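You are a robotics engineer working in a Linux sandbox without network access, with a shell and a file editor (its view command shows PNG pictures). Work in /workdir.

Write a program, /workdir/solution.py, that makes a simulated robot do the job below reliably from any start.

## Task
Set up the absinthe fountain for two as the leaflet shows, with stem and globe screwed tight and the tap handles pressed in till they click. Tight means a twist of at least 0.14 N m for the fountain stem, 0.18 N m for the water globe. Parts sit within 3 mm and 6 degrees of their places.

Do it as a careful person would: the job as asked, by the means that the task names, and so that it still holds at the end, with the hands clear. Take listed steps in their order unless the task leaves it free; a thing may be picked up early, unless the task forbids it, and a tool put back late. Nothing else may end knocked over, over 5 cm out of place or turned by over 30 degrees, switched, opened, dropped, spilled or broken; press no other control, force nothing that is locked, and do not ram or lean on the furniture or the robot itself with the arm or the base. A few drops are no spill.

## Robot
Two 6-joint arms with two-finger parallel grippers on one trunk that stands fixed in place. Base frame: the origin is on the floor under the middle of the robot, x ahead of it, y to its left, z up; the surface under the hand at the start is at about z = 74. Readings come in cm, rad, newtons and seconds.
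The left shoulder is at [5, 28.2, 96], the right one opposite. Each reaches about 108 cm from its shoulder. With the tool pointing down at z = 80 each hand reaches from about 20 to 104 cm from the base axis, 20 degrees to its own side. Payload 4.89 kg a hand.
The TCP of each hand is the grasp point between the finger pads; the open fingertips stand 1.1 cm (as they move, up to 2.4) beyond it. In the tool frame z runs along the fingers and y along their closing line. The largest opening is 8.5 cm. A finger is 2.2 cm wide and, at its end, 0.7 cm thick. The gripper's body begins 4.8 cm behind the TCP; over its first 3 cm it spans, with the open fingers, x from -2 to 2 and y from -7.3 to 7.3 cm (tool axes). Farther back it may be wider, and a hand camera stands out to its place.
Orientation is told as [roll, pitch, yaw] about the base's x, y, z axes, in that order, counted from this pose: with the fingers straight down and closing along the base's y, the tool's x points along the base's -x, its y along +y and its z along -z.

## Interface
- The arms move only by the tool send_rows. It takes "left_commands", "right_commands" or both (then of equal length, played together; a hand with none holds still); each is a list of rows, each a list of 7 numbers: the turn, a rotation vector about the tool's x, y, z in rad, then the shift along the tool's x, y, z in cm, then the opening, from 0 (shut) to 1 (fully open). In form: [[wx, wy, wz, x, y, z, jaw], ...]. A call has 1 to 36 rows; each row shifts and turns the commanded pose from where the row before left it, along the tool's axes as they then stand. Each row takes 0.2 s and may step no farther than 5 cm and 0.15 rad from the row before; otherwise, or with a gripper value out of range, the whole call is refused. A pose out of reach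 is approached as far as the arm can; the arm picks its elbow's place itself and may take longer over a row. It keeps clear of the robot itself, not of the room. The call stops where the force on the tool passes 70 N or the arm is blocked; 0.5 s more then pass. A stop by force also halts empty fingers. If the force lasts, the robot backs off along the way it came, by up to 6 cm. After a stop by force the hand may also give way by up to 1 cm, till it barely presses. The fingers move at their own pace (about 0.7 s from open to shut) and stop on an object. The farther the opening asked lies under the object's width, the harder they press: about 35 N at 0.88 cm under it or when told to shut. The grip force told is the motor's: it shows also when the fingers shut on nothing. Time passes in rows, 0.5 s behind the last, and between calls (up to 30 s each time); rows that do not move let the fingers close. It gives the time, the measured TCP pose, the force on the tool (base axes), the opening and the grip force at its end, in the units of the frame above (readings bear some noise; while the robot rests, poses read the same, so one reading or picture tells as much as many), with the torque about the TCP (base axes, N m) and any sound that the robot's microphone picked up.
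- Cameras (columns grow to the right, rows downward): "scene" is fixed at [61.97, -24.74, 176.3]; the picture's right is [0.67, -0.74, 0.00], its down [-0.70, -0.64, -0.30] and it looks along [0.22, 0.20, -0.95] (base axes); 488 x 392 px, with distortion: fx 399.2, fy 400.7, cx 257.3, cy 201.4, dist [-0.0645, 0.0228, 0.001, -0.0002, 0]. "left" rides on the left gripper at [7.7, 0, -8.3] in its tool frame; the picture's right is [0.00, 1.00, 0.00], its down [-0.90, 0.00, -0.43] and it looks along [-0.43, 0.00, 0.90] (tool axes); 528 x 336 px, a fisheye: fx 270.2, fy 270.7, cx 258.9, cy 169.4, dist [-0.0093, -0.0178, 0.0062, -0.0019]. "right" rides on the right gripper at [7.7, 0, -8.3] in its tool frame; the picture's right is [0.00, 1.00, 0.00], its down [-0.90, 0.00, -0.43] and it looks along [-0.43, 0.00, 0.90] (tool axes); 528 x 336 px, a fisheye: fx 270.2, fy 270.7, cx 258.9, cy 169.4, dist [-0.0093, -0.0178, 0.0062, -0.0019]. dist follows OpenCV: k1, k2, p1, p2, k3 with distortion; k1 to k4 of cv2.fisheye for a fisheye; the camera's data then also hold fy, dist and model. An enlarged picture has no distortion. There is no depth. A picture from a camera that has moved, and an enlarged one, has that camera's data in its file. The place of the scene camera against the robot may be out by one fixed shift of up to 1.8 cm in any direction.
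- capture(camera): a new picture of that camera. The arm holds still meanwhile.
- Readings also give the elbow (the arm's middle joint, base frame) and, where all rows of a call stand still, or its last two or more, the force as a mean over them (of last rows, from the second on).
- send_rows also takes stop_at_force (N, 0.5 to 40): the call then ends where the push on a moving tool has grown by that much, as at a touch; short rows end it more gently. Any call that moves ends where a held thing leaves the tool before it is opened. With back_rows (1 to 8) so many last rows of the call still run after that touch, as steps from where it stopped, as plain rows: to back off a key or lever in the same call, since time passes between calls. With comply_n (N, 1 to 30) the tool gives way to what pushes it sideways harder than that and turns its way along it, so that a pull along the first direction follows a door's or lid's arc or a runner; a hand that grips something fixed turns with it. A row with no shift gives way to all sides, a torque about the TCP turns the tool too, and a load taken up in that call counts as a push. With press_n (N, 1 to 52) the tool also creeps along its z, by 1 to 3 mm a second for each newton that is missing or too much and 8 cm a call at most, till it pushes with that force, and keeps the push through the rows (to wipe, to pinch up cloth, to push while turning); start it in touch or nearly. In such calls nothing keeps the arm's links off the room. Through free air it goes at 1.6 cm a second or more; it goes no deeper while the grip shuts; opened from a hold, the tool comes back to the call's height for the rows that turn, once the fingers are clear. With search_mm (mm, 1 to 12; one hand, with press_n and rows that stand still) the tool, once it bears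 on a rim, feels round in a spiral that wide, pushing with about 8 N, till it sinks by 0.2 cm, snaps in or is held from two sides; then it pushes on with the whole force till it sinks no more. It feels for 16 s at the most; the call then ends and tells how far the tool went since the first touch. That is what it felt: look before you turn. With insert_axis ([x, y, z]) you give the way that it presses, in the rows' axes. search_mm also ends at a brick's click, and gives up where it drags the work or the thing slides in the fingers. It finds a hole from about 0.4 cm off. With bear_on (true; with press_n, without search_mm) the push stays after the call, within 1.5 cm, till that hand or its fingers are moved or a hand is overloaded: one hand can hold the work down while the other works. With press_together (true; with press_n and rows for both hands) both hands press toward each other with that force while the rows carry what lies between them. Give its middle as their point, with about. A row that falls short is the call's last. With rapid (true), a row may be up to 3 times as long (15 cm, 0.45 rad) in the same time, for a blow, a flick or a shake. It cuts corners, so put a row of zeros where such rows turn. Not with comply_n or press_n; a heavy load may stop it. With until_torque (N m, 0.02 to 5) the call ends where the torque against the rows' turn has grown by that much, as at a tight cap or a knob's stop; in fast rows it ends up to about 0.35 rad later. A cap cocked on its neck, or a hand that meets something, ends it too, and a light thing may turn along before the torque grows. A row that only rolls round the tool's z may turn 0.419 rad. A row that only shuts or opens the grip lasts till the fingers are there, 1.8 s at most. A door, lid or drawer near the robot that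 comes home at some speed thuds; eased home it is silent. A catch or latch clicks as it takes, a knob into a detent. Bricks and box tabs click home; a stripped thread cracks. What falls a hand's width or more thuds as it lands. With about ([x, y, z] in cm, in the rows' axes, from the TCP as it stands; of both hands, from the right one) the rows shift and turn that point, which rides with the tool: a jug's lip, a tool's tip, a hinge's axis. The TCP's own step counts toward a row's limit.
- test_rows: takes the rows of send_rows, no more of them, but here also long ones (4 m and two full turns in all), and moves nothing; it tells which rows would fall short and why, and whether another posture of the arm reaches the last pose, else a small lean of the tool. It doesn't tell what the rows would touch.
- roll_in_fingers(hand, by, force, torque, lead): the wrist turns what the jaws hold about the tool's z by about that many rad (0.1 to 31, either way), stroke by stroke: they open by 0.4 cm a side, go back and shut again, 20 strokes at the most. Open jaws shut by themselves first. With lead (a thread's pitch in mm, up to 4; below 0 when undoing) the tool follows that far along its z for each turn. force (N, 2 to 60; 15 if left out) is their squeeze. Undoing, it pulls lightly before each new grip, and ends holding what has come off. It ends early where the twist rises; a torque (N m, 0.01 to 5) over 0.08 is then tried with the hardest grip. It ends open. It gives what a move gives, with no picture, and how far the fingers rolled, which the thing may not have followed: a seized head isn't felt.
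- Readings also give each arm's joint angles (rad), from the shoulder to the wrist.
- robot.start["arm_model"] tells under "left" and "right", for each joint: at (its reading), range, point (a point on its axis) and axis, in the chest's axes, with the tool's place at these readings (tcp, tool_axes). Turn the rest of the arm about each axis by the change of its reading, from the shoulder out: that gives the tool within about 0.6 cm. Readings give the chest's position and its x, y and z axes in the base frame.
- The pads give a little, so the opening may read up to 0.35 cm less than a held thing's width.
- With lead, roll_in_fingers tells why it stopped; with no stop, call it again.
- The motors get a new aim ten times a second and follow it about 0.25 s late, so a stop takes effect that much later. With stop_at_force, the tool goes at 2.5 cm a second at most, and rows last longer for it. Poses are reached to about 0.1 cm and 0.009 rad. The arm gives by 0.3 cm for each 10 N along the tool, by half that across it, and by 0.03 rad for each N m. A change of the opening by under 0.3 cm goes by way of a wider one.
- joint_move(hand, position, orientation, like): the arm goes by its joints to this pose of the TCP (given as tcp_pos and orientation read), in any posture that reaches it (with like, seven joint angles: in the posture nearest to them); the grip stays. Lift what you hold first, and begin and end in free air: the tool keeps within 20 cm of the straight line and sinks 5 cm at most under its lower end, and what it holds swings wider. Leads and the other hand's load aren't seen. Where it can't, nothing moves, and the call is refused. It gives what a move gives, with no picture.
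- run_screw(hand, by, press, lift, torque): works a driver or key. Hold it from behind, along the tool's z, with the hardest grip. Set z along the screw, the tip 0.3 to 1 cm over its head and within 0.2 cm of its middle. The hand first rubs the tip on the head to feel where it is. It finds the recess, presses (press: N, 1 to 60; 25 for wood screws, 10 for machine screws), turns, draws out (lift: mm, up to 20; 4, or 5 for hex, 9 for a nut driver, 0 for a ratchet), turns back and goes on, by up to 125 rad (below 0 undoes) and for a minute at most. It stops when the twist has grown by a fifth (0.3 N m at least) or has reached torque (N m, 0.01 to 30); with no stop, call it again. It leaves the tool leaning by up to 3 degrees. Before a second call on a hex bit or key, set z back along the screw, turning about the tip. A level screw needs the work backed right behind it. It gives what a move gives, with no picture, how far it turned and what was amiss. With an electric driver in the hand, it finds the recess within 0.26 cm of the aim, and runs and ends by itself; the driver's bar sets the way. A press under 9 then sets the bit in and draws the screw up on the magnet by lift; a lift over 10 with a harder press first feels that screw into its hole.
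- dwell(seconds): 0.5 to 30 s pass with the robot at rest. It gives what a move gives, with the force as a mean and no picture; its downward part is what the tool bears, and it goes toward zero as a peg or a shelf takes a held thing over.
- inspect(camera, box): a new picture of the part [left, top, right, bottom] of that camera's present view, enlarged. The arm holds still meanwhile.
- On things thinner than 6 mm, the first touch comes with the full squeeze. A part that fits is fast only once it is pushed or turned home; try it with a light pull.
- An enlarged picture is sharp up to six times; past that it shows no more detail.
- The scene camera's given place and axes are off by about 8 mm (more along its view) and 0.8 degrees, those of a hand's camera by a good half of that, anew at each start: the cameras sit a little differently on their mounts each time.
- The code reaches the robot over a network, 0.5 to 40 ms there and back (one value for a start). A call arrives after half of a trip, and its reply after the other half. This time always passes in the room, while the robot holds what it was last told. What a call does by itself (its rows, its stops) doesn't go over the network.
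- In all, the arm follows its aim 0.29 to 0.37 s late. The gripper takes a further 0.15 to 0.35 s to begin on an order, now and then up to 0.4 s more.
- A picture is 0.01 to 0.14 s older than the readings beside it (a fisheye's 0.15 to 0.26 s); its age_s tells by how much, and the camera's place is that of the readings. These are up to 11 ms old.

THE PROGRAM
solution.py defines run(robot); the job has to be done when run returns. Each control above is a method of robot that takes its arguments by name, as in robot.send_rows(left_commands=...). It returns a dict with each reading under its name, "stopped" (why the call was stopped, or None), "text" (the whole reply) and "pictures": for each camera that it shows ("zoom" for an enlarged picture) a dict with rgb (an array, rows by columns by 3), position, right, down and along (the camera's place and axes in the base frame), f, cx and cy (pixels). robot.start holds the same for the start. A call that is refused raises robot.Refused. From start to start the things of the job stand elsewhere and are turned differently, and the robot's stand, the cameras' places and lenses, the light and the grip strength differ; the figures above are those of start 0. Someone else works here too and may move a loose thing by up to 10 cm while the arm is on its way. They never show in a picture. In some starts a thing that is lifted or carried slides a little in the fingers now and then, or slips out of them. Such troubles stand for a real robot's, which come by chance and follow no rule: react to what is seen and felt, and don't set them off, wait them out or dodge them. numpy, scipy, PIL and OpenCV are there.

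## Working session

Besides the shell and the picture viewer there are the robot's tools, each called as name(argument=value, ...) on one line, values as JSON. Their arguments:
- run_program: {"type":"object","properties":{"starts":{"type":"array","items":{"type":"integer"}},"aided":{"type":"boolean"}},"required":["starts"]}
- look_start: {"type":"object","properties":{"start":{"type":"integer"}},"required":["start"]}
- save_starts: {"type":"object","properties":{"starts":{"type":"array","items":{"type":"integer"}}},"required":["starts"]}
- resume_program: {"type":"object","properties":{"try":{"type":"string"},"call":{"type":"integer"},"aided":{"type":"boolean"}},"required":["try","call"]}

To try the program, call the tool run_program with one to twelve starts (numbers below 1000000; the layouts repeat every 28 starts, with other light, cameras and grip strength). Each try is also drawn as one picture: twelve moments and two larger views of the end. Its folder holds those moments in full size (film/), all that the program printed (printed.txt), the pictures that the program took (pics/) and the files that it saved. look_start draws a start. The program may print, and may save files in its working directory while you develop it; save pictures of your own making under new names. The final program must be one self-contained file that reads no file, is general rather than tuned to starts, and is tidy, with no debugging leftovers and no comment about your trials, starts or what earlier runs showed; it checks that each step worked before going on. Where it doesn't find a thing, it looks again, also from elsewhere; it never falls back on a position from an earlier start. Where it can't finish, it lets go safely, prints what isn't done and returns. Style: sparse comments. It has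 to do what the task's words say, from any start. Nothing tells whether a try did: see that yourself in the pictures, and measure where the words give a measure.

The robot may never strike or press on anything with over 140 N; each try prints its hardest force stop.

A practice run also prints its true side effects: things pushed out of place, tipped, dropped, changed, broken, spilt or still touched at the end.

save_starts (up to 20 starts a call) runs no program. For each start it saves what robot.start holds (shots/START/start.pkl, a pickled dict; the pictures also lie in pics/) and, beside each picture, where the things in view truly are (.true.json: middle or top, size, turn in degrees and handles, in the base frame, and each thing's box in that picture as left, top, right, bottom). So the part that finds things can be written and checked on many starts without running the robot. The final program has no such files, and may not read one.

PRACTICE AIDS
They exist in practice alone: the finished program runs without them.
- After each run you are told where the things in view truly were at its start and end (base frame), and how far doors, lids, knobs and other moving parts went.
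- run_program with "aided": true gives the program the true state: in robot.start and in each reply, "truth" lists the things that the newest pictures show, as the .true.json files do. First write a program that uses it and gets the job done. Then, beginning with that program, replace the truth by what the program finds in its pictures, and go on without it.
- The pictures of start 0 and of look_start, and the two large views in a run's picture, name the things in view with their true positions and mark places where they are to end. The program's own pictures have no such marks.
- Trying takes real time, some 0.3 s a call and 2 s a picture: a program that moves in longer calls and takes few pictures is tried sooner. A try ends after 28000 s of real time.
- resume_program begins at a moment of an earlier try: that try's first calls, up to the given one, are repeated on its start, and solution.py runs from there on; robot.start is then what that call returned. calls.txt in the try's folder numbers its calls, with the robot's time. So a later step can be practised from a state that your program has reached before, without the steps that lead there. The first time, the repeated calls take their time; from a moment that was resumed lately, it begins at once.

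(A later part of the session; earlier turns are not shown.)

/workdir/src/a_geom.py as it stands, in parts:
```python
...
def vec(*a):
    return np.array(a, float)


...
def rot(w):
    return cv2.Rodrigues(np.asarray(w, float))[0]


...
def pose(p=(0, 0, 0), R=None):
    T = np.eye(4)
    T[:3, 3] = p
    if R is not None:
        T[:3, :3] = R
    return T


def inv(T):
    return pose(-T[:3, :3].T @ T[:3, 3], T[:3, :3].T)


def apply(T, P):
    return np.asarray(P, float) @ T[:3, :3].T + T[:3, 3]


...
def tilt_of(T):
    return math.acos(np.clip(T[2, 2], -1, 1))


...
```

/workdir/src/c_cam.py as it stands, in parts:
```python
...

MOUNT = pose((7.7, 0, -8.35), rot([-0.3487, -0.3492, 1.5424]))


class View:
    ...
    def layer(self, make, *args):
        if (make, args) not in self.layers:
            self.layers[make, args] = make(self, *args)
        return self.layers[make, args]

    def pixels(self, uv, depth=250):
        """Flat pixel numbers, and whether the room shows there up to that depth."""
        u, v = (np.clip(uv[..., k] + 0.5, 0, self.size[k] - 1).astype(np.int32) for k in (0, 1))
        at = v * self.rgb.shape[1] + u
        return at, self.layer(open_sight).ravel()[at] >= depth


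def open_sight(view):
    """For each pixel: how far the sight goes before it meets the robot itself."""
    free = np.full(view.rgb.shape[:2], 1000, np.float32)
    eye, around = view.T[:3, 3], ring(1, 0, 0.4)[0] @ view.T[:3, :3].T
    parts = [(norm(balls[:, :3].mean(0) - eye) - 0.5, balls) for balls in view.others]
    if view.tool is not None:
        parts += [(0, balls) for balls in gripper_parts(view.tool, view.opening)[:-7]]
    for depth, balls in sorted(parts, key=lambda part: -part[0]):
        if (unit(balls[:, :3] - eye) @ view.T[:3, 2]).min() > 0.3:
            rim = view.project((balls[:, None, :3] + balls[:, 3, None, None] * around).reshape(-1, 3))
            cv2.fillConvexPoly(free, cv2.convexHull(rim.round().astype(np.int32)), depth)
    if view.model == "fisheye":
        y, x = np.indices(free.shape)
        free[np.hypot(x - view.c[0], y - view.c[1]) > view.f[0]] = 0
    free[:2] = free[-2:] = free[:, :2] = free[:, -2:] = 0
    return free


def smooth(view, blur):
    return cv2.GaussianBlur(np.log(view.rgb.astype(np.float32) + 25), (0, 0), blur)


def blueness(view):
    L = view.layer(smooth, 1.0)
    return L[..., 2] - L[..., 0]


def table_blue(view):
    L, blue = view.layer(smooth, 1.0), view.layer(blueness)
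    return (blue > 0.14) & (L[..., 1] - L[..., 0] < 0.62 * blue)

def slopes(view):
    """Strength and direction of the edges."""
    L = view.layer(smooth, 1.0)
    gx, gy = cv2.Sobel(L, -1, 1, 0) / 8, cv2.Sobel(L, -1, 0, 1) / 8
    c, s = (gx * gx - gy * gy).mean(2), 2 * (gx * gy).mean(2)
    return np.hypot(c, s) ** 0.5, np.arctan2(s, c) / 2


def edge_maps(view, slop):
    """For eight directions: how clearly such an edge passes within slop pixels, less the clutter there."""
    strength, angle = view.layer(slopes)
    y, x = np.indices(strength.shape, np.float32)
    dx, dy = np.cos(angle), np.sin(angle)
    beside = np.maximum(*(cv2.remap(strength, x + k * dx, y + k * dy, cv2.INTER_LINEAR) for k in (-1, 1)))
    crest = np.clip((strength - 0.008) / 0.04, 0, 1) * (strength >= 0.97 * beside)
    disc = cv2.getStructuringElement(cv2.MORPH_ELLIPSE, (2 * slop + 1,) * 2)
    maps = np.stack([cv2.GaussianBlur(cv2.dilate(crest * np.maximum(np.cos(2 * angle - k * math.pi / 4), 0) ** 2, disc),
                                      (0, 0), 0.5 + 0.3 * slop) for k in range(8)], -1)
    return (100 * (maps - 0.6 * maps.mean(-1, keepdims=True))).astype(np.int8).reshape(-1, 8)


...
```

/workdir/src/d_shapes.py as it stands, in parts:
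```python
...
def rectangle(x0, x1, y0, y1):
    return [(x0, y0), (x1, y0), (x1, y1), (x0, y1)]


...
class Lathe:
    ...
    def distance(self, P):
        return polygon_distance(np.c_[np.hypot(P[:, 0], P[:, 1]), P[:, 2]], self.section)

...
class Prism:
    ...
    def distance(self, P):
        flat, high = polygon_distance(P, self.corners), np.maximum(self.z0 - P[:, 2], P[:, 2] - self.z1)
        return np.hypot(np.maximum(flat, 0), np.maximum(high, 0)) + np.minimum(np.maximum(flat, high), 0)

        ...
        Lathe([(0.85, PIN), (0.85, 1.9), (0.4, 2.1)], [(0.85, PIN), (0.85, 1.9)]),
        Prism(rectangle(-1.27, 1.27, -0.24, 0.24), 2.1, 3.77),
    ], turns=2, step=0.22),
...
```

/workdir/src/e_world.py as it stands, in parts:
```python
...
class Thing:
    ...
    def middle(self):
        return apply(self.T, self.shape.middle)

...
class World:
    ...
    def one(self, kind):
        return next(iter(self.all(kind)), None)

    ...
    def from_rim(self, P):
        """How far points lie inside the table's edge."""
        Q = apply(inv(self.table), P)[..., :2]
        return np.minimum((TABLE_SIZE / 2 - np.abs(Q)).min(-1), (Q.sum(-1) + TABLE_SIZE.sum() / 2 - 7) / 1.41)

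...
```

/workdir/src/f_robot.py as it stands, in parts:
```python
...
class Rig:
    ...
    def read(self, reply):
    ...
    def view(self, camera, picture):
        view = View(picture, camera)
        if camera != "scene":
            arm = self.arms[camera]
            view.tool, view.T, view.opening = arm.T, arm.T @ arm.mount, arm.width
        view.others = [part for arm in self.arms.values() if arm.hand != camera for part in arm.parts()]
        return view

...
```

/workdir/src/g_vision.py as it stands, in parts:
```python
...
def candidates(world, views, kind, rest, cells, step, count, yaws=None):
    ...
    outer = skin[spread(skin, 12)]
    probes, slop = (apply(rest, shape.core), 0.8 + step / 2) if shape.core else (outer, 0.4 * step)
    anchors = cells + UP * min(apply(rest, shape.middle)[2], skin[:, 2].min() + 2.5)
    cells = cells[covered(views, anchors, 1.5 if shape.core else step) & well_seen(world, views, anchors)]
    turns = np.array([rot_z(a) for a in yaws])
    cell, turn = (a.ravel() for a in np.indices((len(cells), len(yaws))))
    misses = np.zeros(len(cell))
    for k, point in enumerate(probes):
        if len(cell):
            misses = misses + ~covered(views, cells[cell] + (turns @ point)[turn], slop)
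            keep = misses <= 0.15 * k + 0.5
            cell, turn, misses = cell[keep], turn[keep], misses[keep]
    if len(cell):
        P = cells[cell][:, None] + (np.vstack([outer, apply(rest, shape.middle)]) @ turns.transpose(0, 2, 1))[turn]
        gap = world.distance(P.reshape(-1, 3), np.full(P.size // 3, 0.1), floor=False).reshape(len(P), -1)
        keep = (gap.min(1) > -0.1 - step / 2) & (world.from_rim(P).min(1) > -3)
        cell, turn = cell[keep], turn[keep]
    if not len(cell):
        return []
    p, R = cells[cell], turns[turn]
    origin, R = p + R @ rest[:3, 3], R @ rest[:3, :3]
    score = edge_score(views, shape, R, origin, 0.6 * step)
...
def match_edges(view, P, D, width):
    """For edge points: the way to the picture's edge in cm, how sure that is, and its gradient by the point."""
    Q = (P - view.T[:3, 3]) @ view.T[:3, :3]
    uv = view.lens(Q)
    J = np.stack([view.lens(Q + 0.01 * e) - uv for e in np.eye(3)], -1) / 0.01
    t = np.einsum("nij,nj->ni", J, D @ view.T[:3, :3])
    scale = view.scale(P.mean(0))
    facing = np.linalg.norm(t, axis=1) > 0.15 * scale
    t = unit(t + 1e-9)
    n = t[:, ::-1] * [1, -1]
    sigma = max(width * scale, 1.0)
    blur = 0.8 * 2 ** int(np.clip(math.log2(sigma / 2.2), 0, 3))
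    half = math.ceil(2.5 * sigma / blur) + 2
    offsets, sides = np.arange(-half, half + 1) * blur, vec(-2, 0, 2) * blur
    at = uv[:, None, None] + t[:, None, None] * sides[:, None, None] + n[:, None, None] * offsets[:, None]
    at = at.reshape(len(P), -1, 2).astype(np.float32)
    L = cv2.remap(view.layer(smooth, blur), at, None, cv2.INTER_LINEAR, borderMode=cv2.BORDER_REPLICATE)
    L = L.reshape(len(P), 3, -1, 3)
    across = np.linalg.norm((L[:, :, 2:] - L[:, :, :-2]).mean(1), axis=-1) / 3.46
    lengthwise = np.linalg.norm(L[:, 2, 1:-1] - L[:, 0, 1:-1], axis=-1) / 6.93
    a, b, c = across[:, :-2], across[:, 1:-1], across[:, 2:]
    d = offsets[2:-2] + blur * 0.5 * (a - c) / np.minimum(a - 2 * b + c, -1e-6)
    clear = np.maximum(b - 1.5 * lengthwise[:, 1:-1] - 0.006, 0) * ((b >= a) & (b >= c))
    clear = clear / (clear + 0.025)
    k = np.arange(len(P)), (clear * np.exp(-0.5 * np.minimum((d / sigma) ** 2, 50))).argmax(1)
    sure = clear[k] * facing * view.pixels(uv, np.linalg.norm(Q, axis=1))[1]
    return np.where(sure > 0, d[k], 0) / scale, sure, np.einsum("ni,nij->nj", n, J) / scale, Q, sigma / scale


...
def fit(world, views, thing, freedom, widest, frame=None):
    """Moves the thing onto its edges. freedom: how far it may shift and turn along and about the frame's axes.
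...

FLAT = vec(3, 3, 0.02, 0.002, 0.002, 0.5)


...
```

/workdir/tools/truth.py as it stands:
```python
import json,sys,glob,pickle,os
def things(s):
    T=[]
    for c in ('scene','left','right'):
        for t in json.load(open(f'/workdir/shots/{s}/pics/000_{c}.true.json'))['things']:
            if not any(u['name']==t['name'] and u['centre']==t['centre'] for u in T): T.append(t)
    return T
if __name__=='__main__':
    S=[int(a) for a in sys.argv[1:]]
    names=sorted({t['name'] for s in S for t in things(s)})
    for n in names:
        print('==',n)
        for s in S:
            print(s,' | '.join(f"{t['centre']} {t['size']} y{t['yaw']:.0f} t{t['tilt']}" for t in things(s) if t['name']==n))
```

View /workdir/runs/011_start7/film.png

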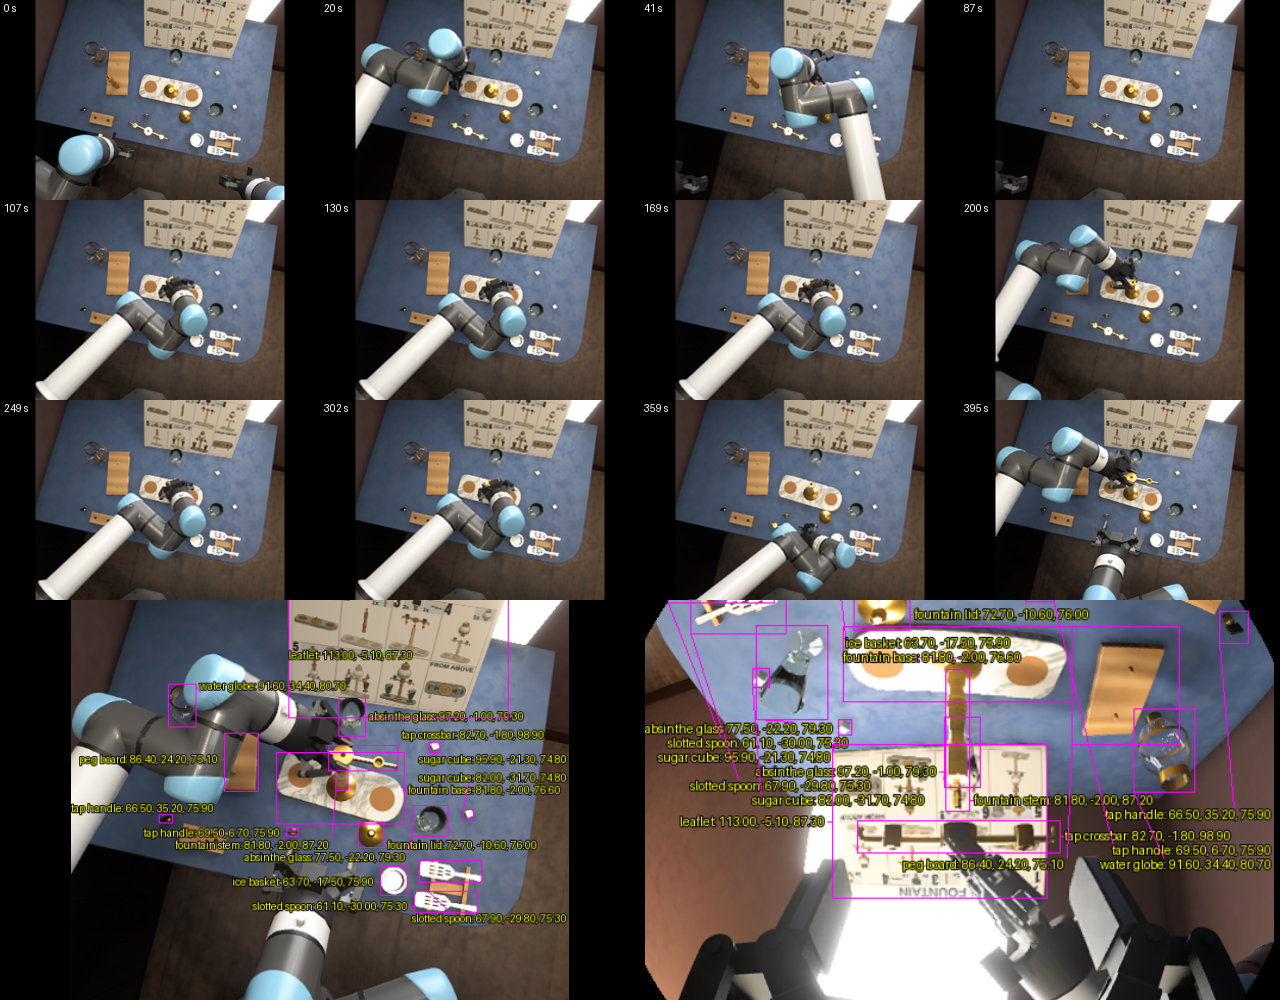

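```bash
cd /workdir; cut -c1-210 runs/011_start7/dbg.txt | sed -n '1,150p'
```

```text
[0 0s] > survey
[1 1s]   . l 2  [54.96, 11.13, 110.97] F [-0.5, -0.4, 0.0] T [0.03, -0.06, -0.04] w 8.52 0.0  
[2 4s]   . l 9  [63.94, 15.11, 111.08] F [-0.3, -0.2, 0.2] T [0.04, 0.0, 0.02] w 8.52 0.0  
[5 6s]   . l 10  [83.97, 23.88, 111.15] F [0.0, 0.2, 0.5] T [-0.01, -0.01, -0.01] w 8.52 0.0  
[8 10s]   . l 15  [44.08, 22.04, 110.92] F [-0.5, 0.2, -0.2] T [-0.01, 0.02, 0.02] w 8.52 0.0  
[12 20s]   . l 18  [82.9, 8.66, 98.32] F [0.5, 0.1, -0.0] T [-0.03, -0.02, -0.02] w 8.52 0.0  
[15 24s]   . l 17  [66.14, -5.8, 99.71] F [0.3, -0.0, -0.2] T [-0.01, -0.03, 0.02] w 8.52 0.1  
[17 28s]   . l 11  [74.58, 2.01, 104.15] F [-0.0, -0.4, -0.0] T [0.0, -0.01, -0.04] w 8.52 0.1  
[19 31s]   . l 13  [76.69, -6.09, 99.47] F [0.0, 0.0, 0.1] T [-0.02, 0.03, 0.0] w 8.52 0.1  
[22 35s]   . l 17  [43.93, 26.08, 111.99] F [-0.2, 0.3, -0.0] T [-0.01, 0.0, -0.02] w 8.52 0.2  
[23 41s]   . r 23  [84.24, -3.0, 100.61] F [-0.0, 0.0, 0.1] T [-0.02, 0.0, -0.05] w 8.52 0.1  
[26 44s]   . r 12  [83.14, -13.22, 97.87] F [0.2, 0.1, 0.1] T [-0.01, 0.03, 0.02] w 8.52 0.0  
[28 48s]   . r 17  [64.15, -1.89, 98.52] F [-0.1, 0.2, -0.1] T [-0.01, 0.0, 0.04] w 8.52 0.0  
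[30 53s]   . r 18  [83.15, -0.37, 100.73] F [0.1, 0.2, 0.2] T [0.02, 0.02, 0.0] w 8.52 0.0  
[33 57s]   . r 17  [43.99, -25.94, 112.11] F [-0.4, -0.0, -0.4] T [-0.01, -0.01, -0.01] w 8.52 0.1  
[34 57s] leaflet [113.9, -5.4, 87.3] 
[34 57s] base [83.0, -2.0, 76.6] err [0.01, -0.01, -0.01] yaw -0 tilt 0.0/0
[34 57s] board [86.5, 24.3, 75.1] 
[34 57s] drying block [63.8, 26.1, 75.0] err [0.01, 0.06, 0.03] yaw -0 tilt 0.0/0
[34 57s] basket [63.7, -17.5, 76.0] err [-0.04, -0.03, 0.07] yaw 0 tilt 0.0/0
[34 57s] lid [72.8, -10.7, 76.0] err [-0.06, -0.07, 0.04] yaw 0 tilt 0.0/0
[34 57s] stem [80.0, 23.0, 84.4] err [0.05, 0.03, 0.07] yaw 0 tilt 0.2/0
[34 57s] glass [97.2, -1.0, 79.3] err [-0.04, 0.04, 0.02] yaw 0 tilt 0.0/0
[34 57s] glass [77.5, -22.2, 79.3] err [-0.02, 0.02, 0.01] yaw 0 tilt 0.0/0
[34 57s] spoon [67.9, -29.9, 75.2] err [-0.05, -0.08, -0.08] yaw -0 tilt 0.0/0
[34 57s] spoon [61.1, -30.1, 75.2] err [-0.05, -0.09, -0.09] yaw 0 tilt 0.0/0
[34 57s] spoon rest [64.4, -30.2, 74.6] err [-0.08, -0.13, -0.0] yaw 0 tilt 0.0/0
[34 57s] bar [63.0, 4.2, 75.1] err [-0.09, 0.05, 0.02] yaw -0 tilt 0.0/0
[34 57s] globe [91.8, 34.6, 80.8] err [0.17, 0.16, 0.06] yaw 0 tilt 0.0/0
[34 57s] sugar [96.0, -21.4, 74.8] err [0.06, -0.06, 0.0] yaw 0 tilt 0.0/0
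[34 57s] sugar [81.9, -31.8, 74.8] err [-0.08, -0.12, -0.0] yaw 3 tilt 0.0/0
[34 57s] handle [69.5, 6.7, 75.9] err [-0.05, -0.02, 0.02] yaw 0 tilt 0.0/0
[34 57s] handle [66.5, 35.3, 75.9] err [-0.02, 0.13, -0.01] yaw 1 tilt 0.0/0
[34 57s] PLAN stem left pitch 38  hold 0 arc 135 True at [80.0, 23.0, 84.4]
[35 94s]   . l 16  [75.0, 22.02, 94.73] F [0.0, -0.0, 0.0] T [0.0, 0.01, 0.01] w 4.91 0.1  
[36 94s] fit stem [20] share 0.67 moved [-0.06, -0.12, -0.0] 0.6deg err [-0.02, -0.08, 0.07] yaw 0 tilt 0.1/0
[37 96s]   . l 6 {'stop_at_force': 4} [77.17, 22.39, 92.2] F [0.3, -0.2, -0.2] T [0.02, -0.01, -0.01] w 4.91 0.0  
[38 99s]   . l 9 {'stop_at_force': 4} [79.27, 22.76, 89.43] F [0.2, -0.1, -0.1] T [0.0, 0.02, 0.01] w 4.91 0.1  
[39 100s]   . l 1  [79.27, 22.77, 89.43] F [0.1, 0.0, 0.1] T [-0.03, -0.07, 0.01] w 2.3 23.7  
[40 102s]   . l 7  [79.25, 22.75, 91.86] F [-0.1, 0.3, -2.7] T [0.03, 0.03, 0.02] w 2.3 24.7  
[40 102s] > put
[41 107s]   . l 18  [82.33, -2.4, 94.99] F [-0.1, -0.2, -2.8] T [0.01, 0.01, 0.0] w 2.3 24.5  
[41 107s] > watch
[42 113s]   . r 25  [87.96, -20.25, 89.87] F [0.4, 0.1, 0.0] T [0.01, -0.01, 0.03] w 8.52 0.0  
[44 113s] fit stem [21, 22] share 0.61 moved [0.07, -0.01, 0.04] 0.5deg err [0.04, -0.03, 0.07] yaw 0 tilt 0.2/0
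[44 113s] fit base [21, 22] share 0.64 moved [-0.03, -0.04, -0.05] 0.1deg err [-0.03, -0.05, -0.06] yaw 0 tilt 0.1/0
[45 115s]   . l 5 {'stop_at_force': 5} [82.37, -2.47, 93.79] F [0.0, 0.1, -2.9] T [0.01, 0.01, 0.04] w 2.3 24.2  
[46 116s]   . l 3  [82.25, -2.37, 93.81] F [-0.1, 0.2, -3.0] T [0.02, 0.03, 0.03] w 2.3 24.1  
[48 116s] fit stem [23, 24] share 0.62 moved [0.0, 0.0, -0.01] 0.1deg err [-0.05, -0.03, 0.07] yaw 0 tilt 0.1/0
[48 116s] fit base [23, 24] share 0.65 moved [-0.03, -0.01, -0.01] 0.1deg err [-0.06, -0.07, -0.07] yaw 0 tilt 0.1/0
[49 118s]   . l 3 {'stop_at_force': 5} [82.2, -2.46, 93.8] F [0.2, 0.2, -2.9] T [0.01, -0.01, 0.02] w 2.3 24.6  
[50 119s]   . l 3  [82.3, -2.35, 93.72] F [0.1, -0.3, -2.8] T [0.0, 0.03, 0.02] w 2.3 24.9  
[51 121s]   . l 3  [82.24, -2.47, 93.85] F [0.1, 0.0, -3.0] T [0.0, 0.01, -0.01] w 2.3 24.9  
[52 124s]   . l 28 {'stop_at_force': 3} [82.25, -2.41, 92.76] F [2.7, -0.2, -2.9] T [0.02, 0.01, 0.02] w 2.3 24.1 stopped in row 16 (left hand): the force on the tool changed by as much as was asked; the comman
[53 130s]   . r 25  [44.09, -25.89, 112.12] F [-0.1, -0.3, -0.4] T [-0.01, -0.01, -0.02] w 8.52 0.0  
[53 130s] > screw
[54 140s]   . l 36 {'until_torque': 0.12} [83.07, -1.35, 92.77] F [2.9, 1.3, -5.1] T [0.04, 0.01, 0.03] w 2.3 24.7  
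[55 141s]   . l 2 {'until_torque': 0.12} [83.07, -1.35, 92.77] F [3.7, 1.0, -4.8] T [0.04, -0.01, 0.03] w 2.3 24.2  
[56 143s]   . l 1  [83.09, -1.35, 92.77] F [0.4, 0.6, -1.0] T [0.0, 0.02, -0.01] w 4.92 0.1  
[57 148s]   . l 21  [81.99, -2.46, 92.95] F [0.0, -0.0, 0.2] T [0.02, -0.02, 0.0] w 4.92 0.0  
[58 150s]   . l 3  [82.26, -2.37, 92.85] F [-0.1, 0.1, -0.2] T [0.0, 0.0, 0.0] w 4.92 0.0  
[59 151s]   . l 1  [82.27, -2.44, 92.92] F [0.2, -0.5, 0.5] T [-0.04, -0.05, -0.02] w 2.26 23.9  
[60 159s]   . l 36 {'until_torque': 0.12} [83.07, -1.48, 92.91] F [2.4, 4.1, 0.1] T [0.12, -0.18, -0.01] w 2.26 23.6  
[61 161s]   . l 2 {'until_torque': 0.12} [83.07, -1.48, 92.91] F [1.5, 4.1, 0.2] T [0.15, -0.17, 0.0] w 2.26 24.1  
[62 163s]   . l 1  [83.07, -1.48, 92.91] F [0.1, 0.2, -0.3] T [-0.02, -0.01, 0.0] w 4.94 0.1  
[63 168s]   . l 21  [82.36, -2.43, 92.85] F [0.1, -0.0, -0.1] T [0.03, 0.01, -0.02] w 4.94 0.1  
[64 169s]   . l 3  [82.28, -2.47, 92.85] F [-0.2, -0.2, 0.0] T [-0.01, 0.0, -0.01] w 4.94 0.2  
[65 170s]   . l 1  [82.27, -2.47, 92.85] F [-0.1, 0.1, 0.2] T [-0.02, -0.01, -0.02] w 2.27 24.1  
[66 178s]   . l 36 {'until_torque': 0.12} [83.02, -1.53, 92.82] F [1.4, 6.1, 0.4] T [0.18, -0.16, 0.01] w 2.27 23.4  
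[67 180s]   . l 2 {'until_torque': 0.12} [83.02, -1.54, 92.82] F [1.2, 4.4, 0.1] T [0.14, -0.1, 0.0] w 2.27 24.4  
[68 182s]   . l 1  [83.02, -1.53, 92.82] F [0.1, 0.2, 0.0] T [0.03, 0.0, 0.05] w 4.91 0.0  
[69 187s]   . l 21  [82.11, -2.49, 92.84] F [0.3, 0.0, 0.0] T [-0.01, -0.04, -0.03] w 4.91 0.1  
[70 188s]   . l 3  [82.21, -2.48, 92.82] F [-0.0, -0.1, -0.2] T [-0.03, 0.01, -0.01] w 4.91 0.1  
[71 190s]   . l 1  [82.22, -2.52, 92.83] F [0.7, -0.7, 0.3] T [-0.02, -0.01, -0.03] w 2.3 24.6  
[72 200s]   . l 36 {'until_torque': 0.12} [82.86, -1.79, 92.8] F [3.1, 2.1, 0.7] T [0.08, -0.18, 0.0] w 2.3 23.9  
[73 201s]   . l 2 {'until_torque': 0.12} [82.86, -1.79, 92.8] F [2.8, 1.6, 0.2] T [0.1, -0.18, 0.04] w 2.3 24.4  
[74 202s]   . l 1  [82.74, -1.83, 92.95] F [0.9, 0.2, -1.0] T [0.01, 0.01, -0.04] w 4.98 0.0  
[75 207s]   . l 21  [82.15, -2.5, 92.86] F [0.2, -0.0, -0.1] T [-0.03, 0.02, -0.01] w 4.98 0.1  
[76 209s]   . l 1  [82.14, -2.58, 92.88] F [0.8, -1.5, 0.0] T [-0.07, -0.05, -0.03] w 2.26 23.9  
[77 217s]   . l 36 {'until_torque': 0.12} [82.77, -1.62, 92.84] F [-3.6, -3.7, 0.0] T [-0.01, -0.01, 0.02] w 2.24 22.7  
[78 218s]   . l 2 {'until_torque': 0.12} [82.77, -1.62, 92.84] F [-3.9, -3.7, -0.1] T [-0.09, 0.01, 0.0] w 2.24 23.9  
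[79 220s]   . l 1  [82.76, -1.64, 92.84] F [-0.2, 0.2, -0.3] T [0.03, -0.01, 0.01] w 4.9 0.0  
[80 225s]   . l 21  [82.1, -2.3, 92.81] F [-0.2, 0.0, 0.0] T [-0.01, 0.0, 0.03] w 4.9 0.1  
[81 226s]   . l 3  [82.16, -2.56, 92.81] F [-0.0, 0.0, -0.1] T [0.01, 0.01, 0.02] w 4.9 0.1  
[82 227s]   . l 1  [82.15, -2.51, 92.82] F [-0.6, 1.0, 0.2] T [0.08, 0.03, -0.01] w 2.25 24.2  
[83 235s]   . l 36 {'until_torque': 0.12} [82.6, -1.34, 92.78] F [-1.5, -5.3, 0.7] T [-0.03, 0.23, 0.01] w 2.25 23.5  
[84 236s]   . l 2 {'until_torque': 0.12} [82.6, -1.34, 92.78] F [-1.1, -5.4, -0.1] T [-0.05, 0.2, 0.07] w 2.25 24.1  
[85 238s]   . l 1  [82.6, -1.36, 92.78] F [-0.1, 0.1, 0.0] T [0.01, 0.01, 0.0] w 4.93 0.0  
[86 243s]   . l 21  [82.1, -2.44, 92.87] F [0.3, 0.3, 0.1] T [0.0, -0.03, 0.01] w 4.93 0.0  
[87 244s]   . l 3  [82.1, -2.45, 92.88] F [0.3, 0.2, -0.1] T [0.0, 0.0, 0.0] w 4.93 0.0  
[88 246s]   . l 3  [82.25, -2.58, 92.88] F [0.2, -0.1, 0.2] T [0.03, -0.01, 0.0] w 4.93 0.1  
[89 247s]   . l 3  [82.13, -2.52, 92.92] F [-0.0, 0.1, -0.1] T [0.0, 0.0, 0.03] w 4.93 0.1  
[90 249s]   . l 1  [82.1, -2.43, 92.9] F [-1.1, 1.6, 0.2] T [0.03, 0.0, 0.04] w 2.25 24.3  
[91 256s]   . l 36 {'until_torque': 0.12} [82.44, -1.2, 92.84] F [-2.8, -5.1, 1.6] T [-0.03, 0.13, 0.0] w 2.25 24.3  
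[92 258s]   . l 2 {'until_torque': 0.12} [82.44, -1.2, 92.84] F [-2.7, -5.5, 1.5] T [-0.05, 0.1, 0.02] w 2.25 23.9  
[93 260s]   . l 1  [82.44, -1.21, 92.84] F [0.1, -0.0, 0.0] T [0.01, 0.01, -0.02] w 4.92 0.1  
[94 265s]   . l 21  [82.17, -2.66, 92.72] F [0.1, 0.1, -0.1] T [-0.01, 0.0, 0.0] w 4.92 0.0  
[95 266s]   . l 3  [82.12, -2.39, 92.75] F [-0.0, 0.0, 0.1] T [0.01, 0.01, -0.04] w 4.92 0.1  
[96 268s]   . l 1  [82.07, -2.3, 92.77] F [-1.7, 1.9, 0.6] T [0.04, -0.03, 0.02] w 2.23 24.1  
[97 276s]   . l 36 {'until_torque': 0.12} [82.49, -1.04, 92.73] F [-2.2, -6.8, 1.2] T [-0.08, 0.08, 0.04] w 2.23 23.8  
[98 277s]   . l 2 {'until_torque': 0.12} [82.49, -1.04, 92.73] F [-3.2, -5.2, 1.2] T [-0.08, 0.09, 0.02] w 2.23 24.3  
[99 278s]   . l 1  [82.49, -1.05, 92.73] F [-0.3, -0.1, -0.1] T [-0.01, -0.04, -0.04] w 4.92 0.0  
[100 283s]   . l 21  [82.18, -2.28, 92.6] F [0.2, 0.3, -0.2] T [0.02, 0.01, 0.01] w 4.92 0.1  
[101 285s]   . l 3  [82.1, -2.29, 92.62] F [-0.0, 0.2, -0.0] T [-0.02, 0.0, 0.01] w 4.92 0.1  
[102 286s]   . l 1  [82.06, -2.2, 92.64] F [-1.2, 2.2, 0.7] T [0.11, 0.02, -0.03] w 2.25 23.6  
[103 294s]   . l 36 {'until_torque': 0.12} [82.51, -0.72, 92.61] F [-3.9, -3.6, 2.1] T [-0.13, 0.18, 0.03] w 2.25 24.0  
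[104 295s]   . l 2 {'until_torque': 0.12} [82.51, -0.72, 92.61] F [-3.0, -4.0, 1.9] T [-0.12, 0.21, -0.01] w 2.25 23.5  
[105 297s]   . l 1  [82.5, -0.73, 92.61] F [-0.1, -0.0, -0.1] T [0.01, -0.05, -0.04] w 4.89 0.1  
[106 302s]   . l 21  [82.12, -2.28, 92.46] F [-0.3, -0.1, 0.2] T [0.01, 0.01, 0.03] w 4.89 0.0  
[107 304s]   . l 3  [82.12, -2.27, 92.47] F [-0.2, -0.3, -0.0] T [0.0, -0.01, 0.02] w 4.89 0.0  
[108 305s]   . l 3  [81.99, -2.19, 92.49] F [-0.0, -0.0, -0.1] T [0.01, 0.03, 0.0] w 4.89 0.1  
[109 306s]   . l 1  [81.97, -2.09, 92.53] F [-1.4, 2.0, 0.2] T [-0.04, -0.01, 0.02] w 2.23 23.3  
[110 314s]   . l 36 {'until_torque': 0.12} [82.56, -0.63, 92.48] F [-3.1, -6.2, 4.3] T [-0.18, 0.25, 0.04] w 2.23 24.4  
[111 316s]   . l 2 {'until_torque': 0.12} [82.56, -0.63, 92.48] F [-2.2, -6.6, 3.7] T [-0.13, 0.25, -0.02] w 2.23 24.3  
[112 317s]   . l 1  [82.55, -0.65, 92.48] F [-0.0, -0.1, 0.1] T [-0.02, 0.03, 0.01] w 4.92 0.0  
[113 322s]   . l 21  [81.96, -2.04, 92.38] F [0.1, -0.1, -0.0] T [-0.03, 0.04, 0.0] w 4.92 0.1  
[114 324s]   . l 1  [81.95, -1.93, 92.37] F [-1.0, 1.8, 0.4] T [-0.02, 0.03, -0.01] w 2.24 24.6  
[115 330s]   . l 36 {'until_torque': 0.12} [82.21, -1.07, 92.36] F [-0.7, -0.7, -1.2] T [-0.01, -0.03, -0.19] w 2.24 24.3 stopped in row 25 (left hand): the torque grew by the amount asked; the commanded pose i
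[116 331s]   . l 5  [82.21, -1.08, 92.36] F [-0.2, 0.2, 0.0] T [0.0, -0.04, 0.2] w 2.24 24.1  
[117 333s]   . l 5  [82.23, -1.08, 92.36] F [-3.2, -0.0, -0.2] T [-0.01, 0.05, 0.17] w 2.24 24.2  
[118 335s]   . l 5  [82.25, -1.07, 92.36] F [-2.9, -0.2, 0.2] T [-0.02, -0.02, 0.17] w 2.24 23.7  
[119 336s]   . l 5  [82.25, -1.07, 92.36] F [-0.9, -0.4, 0.1] T [-0.01, -0.01, 0.22] w 2.24 24.4  
[120 338s]   . l 5  [82.27, -1.05, 92.33] F [-2.7, -0.0, 0.1] T [0.0, 0.03, 0.21] w 2.24 24.4  
[121 340s]   . l 5  [82.29, -1.05, 92.33] F [-2.9, -0.5, 0.2] T [-0.02, -0.01, 0.2] w 2.24 23.7  
[122 342s]   . l 5  [82.29, -1.05, 92.33] F [-4.3, -1.1, 0.2] T [-0.01, 0.17, 0.15] w 2.24 24.2  
[123 343s]   . l 5  [82.31, -1.05, 92.33] F [-4.6, -0.8, -0.2] T [-0.06, 0.01, 0.23] w 2.29 24.4  
[123 343s] > let_go
[124 345s]   . l 1  [82.3, -1.05, 92.33] F [-0.4, -0.0, -0.0] T [-0.02, -0.02, 0.0] w 4.93 0.1  
[125 348s]   . l 9  [78.51, -3.37, 98.0] F [3.6, 1.0, -0.5] T [-0.01, -0.01, 0.03] w 4.93 0.1  
[127 348s] fit stem [25, 26] share 0.06 moved [-0.18, -0.09, 0.18] 0.3deg err [0.95, -0.16, 0.06] yaw 0 tilt 0.3/0
[128 352s]   . l 17  [43.82, 25.69, 111.97] F [-0.4, 0.5, -0.4] T [0.02, 0.01, 0.01] w 4.93 0.1  
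[128 352s] DONE stem [0.27, 0.3] cpu 73
[128 352s] PLAN bar left pitch 38  hold 0 arc 0 True at [63.0, 4.2, 75.1]
[129 359s]   . l 18  [61.93, -0.87, 82.24] F [0.2, -0.3, -0.0] T [0.0, -0.01, 0.0] w 5.21 0.2  
[130 359s] fit bar [27] share 0.57 moved [0.18, 0.08, -0.0] 0.1deg err [0.09, 0.12, 0.02] yaw -0 tilt 0.0/0
[131 362s]   . l 6 {'stop_at_force': 4} [62.62, 1.3, 79.59] F [0.0, 0.0, -0.0] T [0.02, 0.03, -0.01] w 5.21 0.1  
[132 363s]   . l 3  [62.61, 1.37, 79.53] F [-0.1, 0.2, 0.1] T [-0.01, -0.01, -0.01] w 5.21 0.1  
[133 365s]   . l 9 {'stop_at_force': 4} [63.03, 3.55, 76.82] F [0.2, -0.2, -0.0] T [0.0, -0.02, -0.01] w 5.21 0.0  
[134 367s]   . l 1  [63.03, 3.54, 76.82] F [0.0, -0.0, 0.0] T [0.02, 0.03, -0.02] w 3.59 25.0  
[135 369s]   . l 7  [63.06, 3.48, 79.19] F [0.1, -0.2, -2.3] T [-0.02, 0.02, 0.0] w 3.59 25.2  
[135 369s] > put
[136 378s]   . l 36  [73.8, -1.42, 105.69] F [-0.5, 0.1, -3.5] T [0.01, -0.01, -0.01] w 3.59 24.9  
[137 380s]   . l 9  [82.86, -1.38, 100.65] F [0.4, 0.0, -2.4] T [0.01, 0.01, -0.03] w 3.59 24.9  
[137 380s] > watch
[138 384s]   . r 13  [64.11, -2.06, 107.07] F [0.1, 0.4, 0.4] T [0.01, 0.02, -0.01] w 8.52 0.0  
[140 384s] fit bar [28, 29] share 0.59 moved [-0.06, 0.03, 0.04] 0.2deg err [-0.0, -0.03, 0.1] yaw -0 tilt 0.3/0
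[140 384s] fit stem [28, 29] share 0.37 moved [-0.08, 0.18, -0.01] 0.1deg err [0.87, 0.02, 0.05] yaw 0 tilt 0.4/0
[141 386s]   . l 5 {'stop_at_force': 5} [82.65, -1.24, 99.71] F [0.2, 0.2, -2.8] T [0.02, 0.01, 0.01] w 3.59 25.8  
[142 387s]   . l 3  [82.73, -1.23, 99.64] F [0.1, 0.1, -2.5] T [0.03, 0.01, 0.0] w 3.59 25.8  
[143 389s]   . l 3  [82.71, -1.12, 99.62] F [-0.0, 0.2, -2.8] T [0.02, 0.0, -0.01] w 3.59 25.0  
```

```bash
cd /workdir; export OMP_NUM_THREADS=1; timeout 60 python3 tools/truth.py 0 10 | cut -c1-220; grep -h -i "heard" runs/011_start*/dbg.txt | cut -c1-260 | head; sed -n 1,6p runs/011_start7/calls.txt | cut -c1-200; python3 - <<'E'
import pickle,json
s=pickle.load(open('/workdir/shots/0/start.pkl','rb')); print(s.keys())
print(json.load(open('/workdir/shots/0/pics/000_scene.true.json'))['things'][:3])
print([k for k in json.load(open('/workdir/shots/0/pics/000_scene.true.json'))])
E
```

```text
== absinthe glass
0 [93.4, -17.3, 79.3] [5.8, 5.8, 10.6] y88 t0 | [62.3, -15.8, 79.3] [5.8, 5.8, 10.6] y-172 t0
10 [84.9, -29.7, 79.3] [5.8, 5.8, 10.6] y-134 t0 | [95.4, -13.3, 79.3] [5.8, 5.8, 10.6] y-97 t0
== drying block
0 [63.8, 26.0, 75.0] [10.4, 4.8, 2.0] y-90 t0
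10 [63.8, 26.0, 75.0] [10.4, 4.8, 2.0] y-90 t0
== fountain base
0 [83.0, -2.0, 76.6] [29.0, 11.0, 5.2] y-90 t0
10 [83.0, -2.0, 76.6] [29.0, 11.0, 5.2] y-90 t0
== fountain lid
0 [71.1, -4.8, 76.0] [5.8, 5.8, 4.0] y-88 t0
10 [95.4, -1.2, 76.0] [5.8, 5.8, 4.0] y-6 t0
== fountain stem
0 [73.1, 21.3, 84.3] [2.6, 2.6, 18.3] y2 t0
10 [78.0, 26.4, 84.3] [2.6, 2.6, 18.3] y6 t0
== ice basket
0 [95.4, -0.9, 75.9] [5.8, 5.8, 3.9] y-173 t0
10 [67.3, -13.4, 75.9] [5.8, 5.8, 3.9] y163 t0
== slotted spoon
0 [71.4, -32.5, 75.3] [13.9, 3.4, 0.2] y-87 t0 | [78.2, -32.2, 75.3] [13.9, 3.4, 0.2] y-87 t0
10 [68.0, -33.4, 75.3] [13.9, 3.4, 0.2] y-98 t0 | [74.8, -34.4, 75.3] [13.9, 3.4, 0.2] y-98 t0
== spoon rest
0 [74.8, -32.6, 74.6] [8.5, 11.0, 1.2] y-87 t0
10 [71.4, -34.1, 74.6] [8.5, 11.0, 1.2] y-98 t0
== sugar cube
0 [98.2, -33.9, 74.8] [1.6, 1.6, 1.6] y70 t0 | [63.5, -7.7, 74.8] [1.6, 1.6, 1.6] y-81 t0
10 [60.1, -11.3, 74.8] [1.6, 1.6, 1.6] y-155 t0 | [84.3, -39.1, 74.8] [1.6, 1.6, 1.6] y112 t0
== tap crossbar
0 [62.5, 8.3, 75.1] [20.1, 3.6, 2.2] y103 t0
10 [61.3, 5.8, 75.1] [20.1, 3.6, 2.2] y87 t0
== tap handle
0 [74.6, 5.7, 75.9] [2.6, 1.7, 3.8] y-15 t0 | [68.8, 36.3, 75.9] [2.6, 1.7, 3.8] y16 t0
10 [70.1, 9.5, 75.9] [2.6, 1.7, 3.8] y155 t0 | [72.3, -5.0, 75.9] [2.6, 1.7, 3.8] y13 t0
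== water globe
0 [97.1, 23.8, 79.3] [10.2, 10.0, 13.5] y93 t54
10 [105.9, 30.3, 79.0] [10.2, 10.0, 13.5] y-141 t71
[162 401s]   . r 1  [84.14, -4.56, 95.64] F [0.0, -0.0, -0.6] T [0.02, 0.01, 0.02] w 5.2 0.0  heard: thud
[278 650s]   . l 1  [84.93, -3.28, 108.17] F [0.3, 0.0, -0.9] T [-0.06, -0.02, 0.01] w 8.52 0.1  heard: thud
1 1.2 s send_rows
2 3.7 s send_rows
3 3.7 s capture
4 3.8 s capture
5 6.5 s send_rows
6 6.5 s capture
dict_keys(['stopped', 'text', 'time', 'left_tcp_pos', 'left_orientation', 'left_ft_force', 'left_ft_torque', 'left_gripper_width', 'left_gripper_force', 'left_joint angles', 'left_elbow', 'right_tcp_pos', 'right_orientation', 'right_ft_force', 'right_ft_torque', 'right_gripper_width', 'right_gripper_force', 'right_joint angles', 'right_elbow', 'chest position', 'chest axes', 'pictures', 'arm_model'])
[{'name': 'fountain base', 'centre': [83.0, -2.0, 76.6], 'size': [29.0, 11.0, 5.2], 'yaw': -90.0, 'tilt': 0, 'foot_top_z': [74.0, 79.2], 'box': [197, 158, 293, 248]}, {'name': 'tap crossbar', 'centre': [62.5, 8.3, 75.1], 'size': [20.1, 3.6, 2.2], 'yaw': 103.0, 'tilt': 0, 'foot_top_z': [74.0, 76.2], 'box': [132, 214, 197, 254]}, {'name': 'ice basket', 'centre': [95.4, -0.9, 75.9], 'size': [5.8, 5.8, 3.9], 'yaw': -173.0, 'tilt': 0, 'foot_top_z': [74.0, 77.9], 'box': [264, 155, 286, 178]}]
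['time_s', 'things']
```

```bash
cd /workdir; grep -n -A14 "> press" runs/011_start3/dbg.txt | cut -c1-230 | head -24; grep -n "stopped" runs/011_start3/dbg.txt | cut -c100-520 | head -5; ls start0/pics; ls -la runs/011_start3/log.pk
```

```text
197:[185 450s] > press
198-[186 453s]   . r 8 {'press_n': 6, 'insert_axis': [0.63, -0.0, 0.78]} [85.16, -11.34, 95.94] F [0.1, -0.0, -0.4] T [-0.01, 0.04, 0.05] w 0.6 27.0  
199-[187 455s]   . r 8 {'press_n': 12, 'insert_axis': [0.63, -0.0, 0.78]} [85.16, -11.34, 91.86] F [0.0, 0.1, -0.2] T [0.02, -0.03, 0.02] w 0.6 26.8  
200-[188 457s]   . r 8 {'press_n': 18, 'insert_axis': [0.63, -0.0, 0.78]} [85.16, -11.34, 87.12] F [0.3, -0.1, -0.3] T [0.01, -0.01, 0.0] w 0.6 26.3  
201-[189 459s]   . r 8 {'press_n': 24, 'insert_axis': [0.63, -0.0, 0.78]} [85.21, -11.32, 82.42] F [0.3, 0.0, 0.1] T [-0.34, -0.03, 0.03] w 0.6 26.6  
202-[190 462s]   . r 8 {'press_n': 32, 'insert_axis': [0.62, -0.0, 0.79]} [85.23, -11.39, 82.02] F [-4.7, -0.7, 24.4] T [-1.37, 0.27, 0.02] w 0.61 26.7  
203-[191 463s]   . r 3  [85.24, -11.41, 82.01] F [-7.1, -1.8, 30.9] T [-1.39, 0.24, -0.03] w 0.61 26.8  
204-[191 463s] > let_go
205-[192 465s]   . r 1  [85.29, -11.4, 82.13] F [0.1, -0.0, 0.5] T [-0.01, 0.0, -0.02] w 2.29 0.0  
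206-[193 467s]   . r 9  [85.58, -15.75, 85.79] F [-0.2, 0.2, -0.1] T [0.02, 0.0, 0.01] w 2.29 0.0  
207-[195 467s] fit handle [39, 40] share 0.09 moved [-0.0, -0.11, -0.01] 1.0deg err [-2.0, 2.15, 18.81] yaw 42 tilt 0.6/106
208-[196 471s]   . l 15  [43.91, 25.75, 112.19] F [-0.6, 0.0, 0.0] T [0.02, -0.01, 0.01] w 4.91 0.1  
209-[197 477s]   . r 24  [44.23, -26.05, 112.26] F [-0.2, -0.3, 0.3] T [-0.01, 0.0, 0.0] w 2.29 0.1  
210-[197 477s] DONE handle [0.11, 0.98] cpu 77
211-[197 477s] PLAN handle left pitch 38  hold 0 arc 0 True at [59.2, 35.3, 75.9]
--
232:[215 517s] > press
233-[216 519s]   . l 8 {'press_n': 6, 'insert_axis': [0.62, -0.0, 0.79]} [83.77, 3.42, 96.24] F [0.1, 0.1, -0.3] T [-0.02, 0.01, -0.01] w 0.62 26.7  
234-[217 522s]   . l 8 {'press_n': 12, 'insert_axis': [0.62, -0.0, 0.79]} [83.76, 3.41, 92.22] F [0.2, -0.1, -0.1] T [0.03, -0.01, -0.03] w 0.62 26.5  
235-[218 524s]   . l 8 {'press_n': 18, 'insert_axis': [0.62, -0.0, 0.79]} [83.79, 3.41, 87.41] F [0.4, -0.0, -0.1] T [0.01, 0.01, 0.02] w 0.62 25.8  
236-[219 526s]   . l 8 {'press_n': 24, 'insert_axis': [0.62, -0.0, 0.79]} [83.75, 3.43, 82.55] F [0.0, -0.1, -0.2] T [0.0, 0.01, 0.0] w 0.62 27.0  
237-[220 528s]   . l 8 {'press_n': 32, 'insert_axis': [0.62, -0.0, 0.79]} [83.81, 3.43, 80.59] F [-2.6, 0.7, 15.3] T [-0.19, 0.11, -0.03] w 0.62 26.2  
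238-[221 530s]   . l 3  [83.84, 3.44, 80.59] F [-3.5, 0.1, 28.0] T [-0.24, 0.12, -0.02] w 0.62 26.9  
239-[221 530s] > let_go
 -0.03] w 2.25 24.9 stopped in row 15 (left hand): the force on the tool changed by as much as was asked; the commanded pose now lies on the row's line, as far along as the tool got stopped in row 15 (left hand): the force on the tool changed by as much as was asked; the commanded pose now lies on the row's line, as far along as the tool got
.04, -0.11] w 2.23 25.2 stopped in row 17 (left hand): the torque grew by the amount asked; the commanded pose is now the measured one stopped in row 17 (left hand): the torque grew by the amount asked; the commanded pose is now the measured one
02, 0.01] w 3.55 24.7 stopped in row 26 (right hand): the force on the tool changed by as much as was asked; the commanded pose now lies on the row's line, as far along as the tool got stopped in row 26 (right hand): the force on the tool changed by as much as was asked; the commanded pose now lies on the row's line, as far along as the tool got
0.09, 0.05] w 5.75 25.0 stopped in row 28 (left hand): the torque grew by the amount asked; the commanded pose is now the measured one stopped in row 28 (left hand): the torque grew by the amount asked; the commanded pose is now the measured one
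000_left.json
000_left.png
000_right.json
000_right.png
000_scene.json
000_scene.png
-rw-r--r-- 1 agent agent 40398838 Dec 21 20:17 runs/011_start3/log.pk
```

```bash
cd /workdir; cp -r src /tmp/src_bak_2030; python3 - <<'E'
import re
def sub(path, a, b, n=1):
    s=open(path).read(); assert s.count(a)>=1, (path,a); open(path,'w').write(s.replace(a,b) if n==0 else s.replace(a,b,n))
c='src/c_cam.py'
sub(c,'''        return at, self.layer(open_sight).ravel()[at] >= depth''','''        return at, self.layer(open_sight).ravel()[at] >= np.minimum(depth, 250)''')
sub(c,'''free = np.full(view.rgb.shape[:2], 1000, np.float32)''','''free = np.full(view.rgb.shape[:2], 255, np.uint8)''')
sub(c,'''cv2.convexHull(rim.round().astype(np.int32)), depth)''','''cv2.convexHull(rim.round().astype(np.int32)), int(depth))''')
sub(c,'''    return cv2.GaussianBlur(np.log(view.rgb.astype(np.float32) + 25), (0, 0), blur)


def blueness(view):
    L = view.layer(smooth, 1.0)
    return L[..., 2] - L[..., 0]


def table_blue(view):
    L, blue = view.layer(smooth, 1.0), view.layer(blueness)
    return''','''    """The logarithm of the colours, in steps of 1 / LEVELS."""
    return (LEVELS * cv2.GaussianBlur(np.log(view.rgb.astype(np.float32) + 25), (0, 0), blur)).astype(np.uint16)


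def table_blue(view):
    L = smooth(view, 1.0) / LEVELS
    blue = L[..., 2] - L[..., 0]
    return''')
sub(c,'''    L = view.layer(smooth, 1.0)
    gx, gy''','''    L = smooth(view, 1.0).astype(np.float32) / LEVELS
    gx, gy''')
sub(c,'''    return np.hypot(c, s) ** 0.5, np.arctan2(s, c) / 2''','''    return np.array([np.hypot(c, s) ** 0.5, np.arctan2(s, c) / 2], np.float16)''')
sub(c,'''    strength, angle = view.layer(slopes)''','''    strength, angle = view.layer(slopes).astype(np.float32)''')
sub(c,'''1.5424]))
''','''1.5424]))
LEVELS = 10000
''')
g='src/g_vision.py'
sub(g,'''    L = L.reshape(len(P), 3, -1, 3)''','''    L = L.reshape(len(P), 3, -1, 3) / LEVELS''')
sub(g,'''    if len(cell):
        P = cells[cell][:, None] + (np.vstack([outer, apply(rest, shape.middle)]) @ turns.transpose(0, 2, 1))[turn]
        gap = world.distance(P.reshape(-1, 3), np.full(P.size // 3, 0.1), floor=False).reshape(len(P), -1)
        keep = (gap.min(1) > -0.1 - step / 2) & (world.from_rim(P).min(1) > -3)
        cell, turn = cell[keep], turn[keep]
''','''    for point in [*outer, apply(rest, shape.middle)]:
        if len(cell):
            P = cells[cell] + (turns @ point)[turn]
            keep = (world.distance(P, np.full(len(P), 0.1), floor=False) > -0.1 - step / 2) & (world.from_rim(P) > -3)
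            cell, turn = cell[keep], turn[keep]
''')
sub(g,'''FLAT = vec(3, 3, 0.02, 0.002, 0.002, 0.5)
''','''def measure(world, views, thing, freedom, frame=None, widest=0.3):
    """Like fit, but where the match is poor it also starts from poses round the expected one."""
    frame = pose(thing.middle()) if frame is None else frame
    strides = np.where(freedom > [0.25] * 3 + [0.1] * 3, [2 * widest] * 3 + [0.2] * 3, 0)
    if thing.shape.turns == 0 and tilt_of(inv(frame) @ thing.T) < 0.2:
        strides[5] = 0
    axes = np.diag(strides)[strides > 0]
    diagonals = [a + sign * b for a, b in itertools.combinations(axes[:2], 2) for sign in (1, -1)]
    start, best = thing.T, (-1.0, 0.0, thing.T)
    for x in [np.zeros(6), *[sign * x for x in [*axes, *diagonals] for sign in (1, -1)]]:
        thing.T = frame @ pose(x[:3], rot(x[3:])) @ inv(frame) @ start
        share = fit(world, views, thing, freedom, widest, frame)
        best = max(best, (share - 0.02 * x.any(), share, thing.T), key=lambda result: result[0])
        if share > PLAIN:
            break
    thing.T = best[2] if best[1] > FAINT else start
    return best[1]


FAINT, PLAIN = 0.23, 0.5
FLAT = vec(3, 3, 0.02, 0.002, 0.002, 0.5)
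''')
sub('src/d_shapes.py','rectangle(-1.27, 1.27, -0.24, 0.24)','rectangle(-1.27, 1.27, -0.3, 0.3)')
E
export OMP_NUM_THREADS=1; sed -i 's/^views+=wide\[:4\]/views+=wide[:4]\nfor v in V: v.layers.clear()/' /tmp/mem1.py; timeout 250 python3 /tmp/mem1.py | cut -c1-200 | sed 's/np.float64//g'
```

```text
start 11 MB peak 10
imports 101 MB peak 101
[('left', 'fisheye', (336, 528, 3)), ('right', 'fisheye', (336, 528, 3)), ('left', 'fisheye', (336, 528, 3)), ('right', 'fisheye', (336, 528, 3)), ('left', 'fisheye', (336, 528, 3)), ('right', 'fishey
loaded 114 MB peak 114
table 127 MB peak 131
leaflet 157 MB peak 167
base 183 MB peak 183
cal 183 MB peak 183
4 8
cal2 210 MB peak 209
board[(0.71), (0.71), (0.33)] 12s 169 MB peak 209
drying block[(0.73), (0.43), (0.39)] 16s 203 MB peak 210
basket[(0.63), (0.23), (0.21)] 17s 214 MB peak 214
lid[(0.62), (0.25), (0.24)] 19s 214 MB peak 214
stem[(0.56), (0.39), (0.18), (0.17)] 21s 210 MB peak 221
glass[(0.43), (0.34), (0.24), (0.17)] 23s 210 MB peak 227
spoon[(0.51), (0.51), (0.4), (0.34)] 30s 210 MB peak 255
spoon rest[(0.44), (0.29), (0.28)] 33s 222 MB peak 255
bar[(0.58), (0.25), (0.19)] 40s 210 MB peak 265
globe[(0.48), (0.45), (0.33), (0.28), (0.25), (0.24)] 54s 241 MB peak 265
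sugar[(0.41), (0.4), (0.3), (0.29)] 57s 246 MB peak 265
handle[(0.48), (0.4), (0.27), (0.2)] 62s 246 MB peak 265
[('open_sight', (), 177), ('table_blue', (), 177), ('slopes', (), 709), ('bare_table', (5,), 177), ('bare_table', (3,), 177), ('bare_table', (2,), 177), ('edge_maps', (3,), 1419), ('smooth', (0.8,), 1
```

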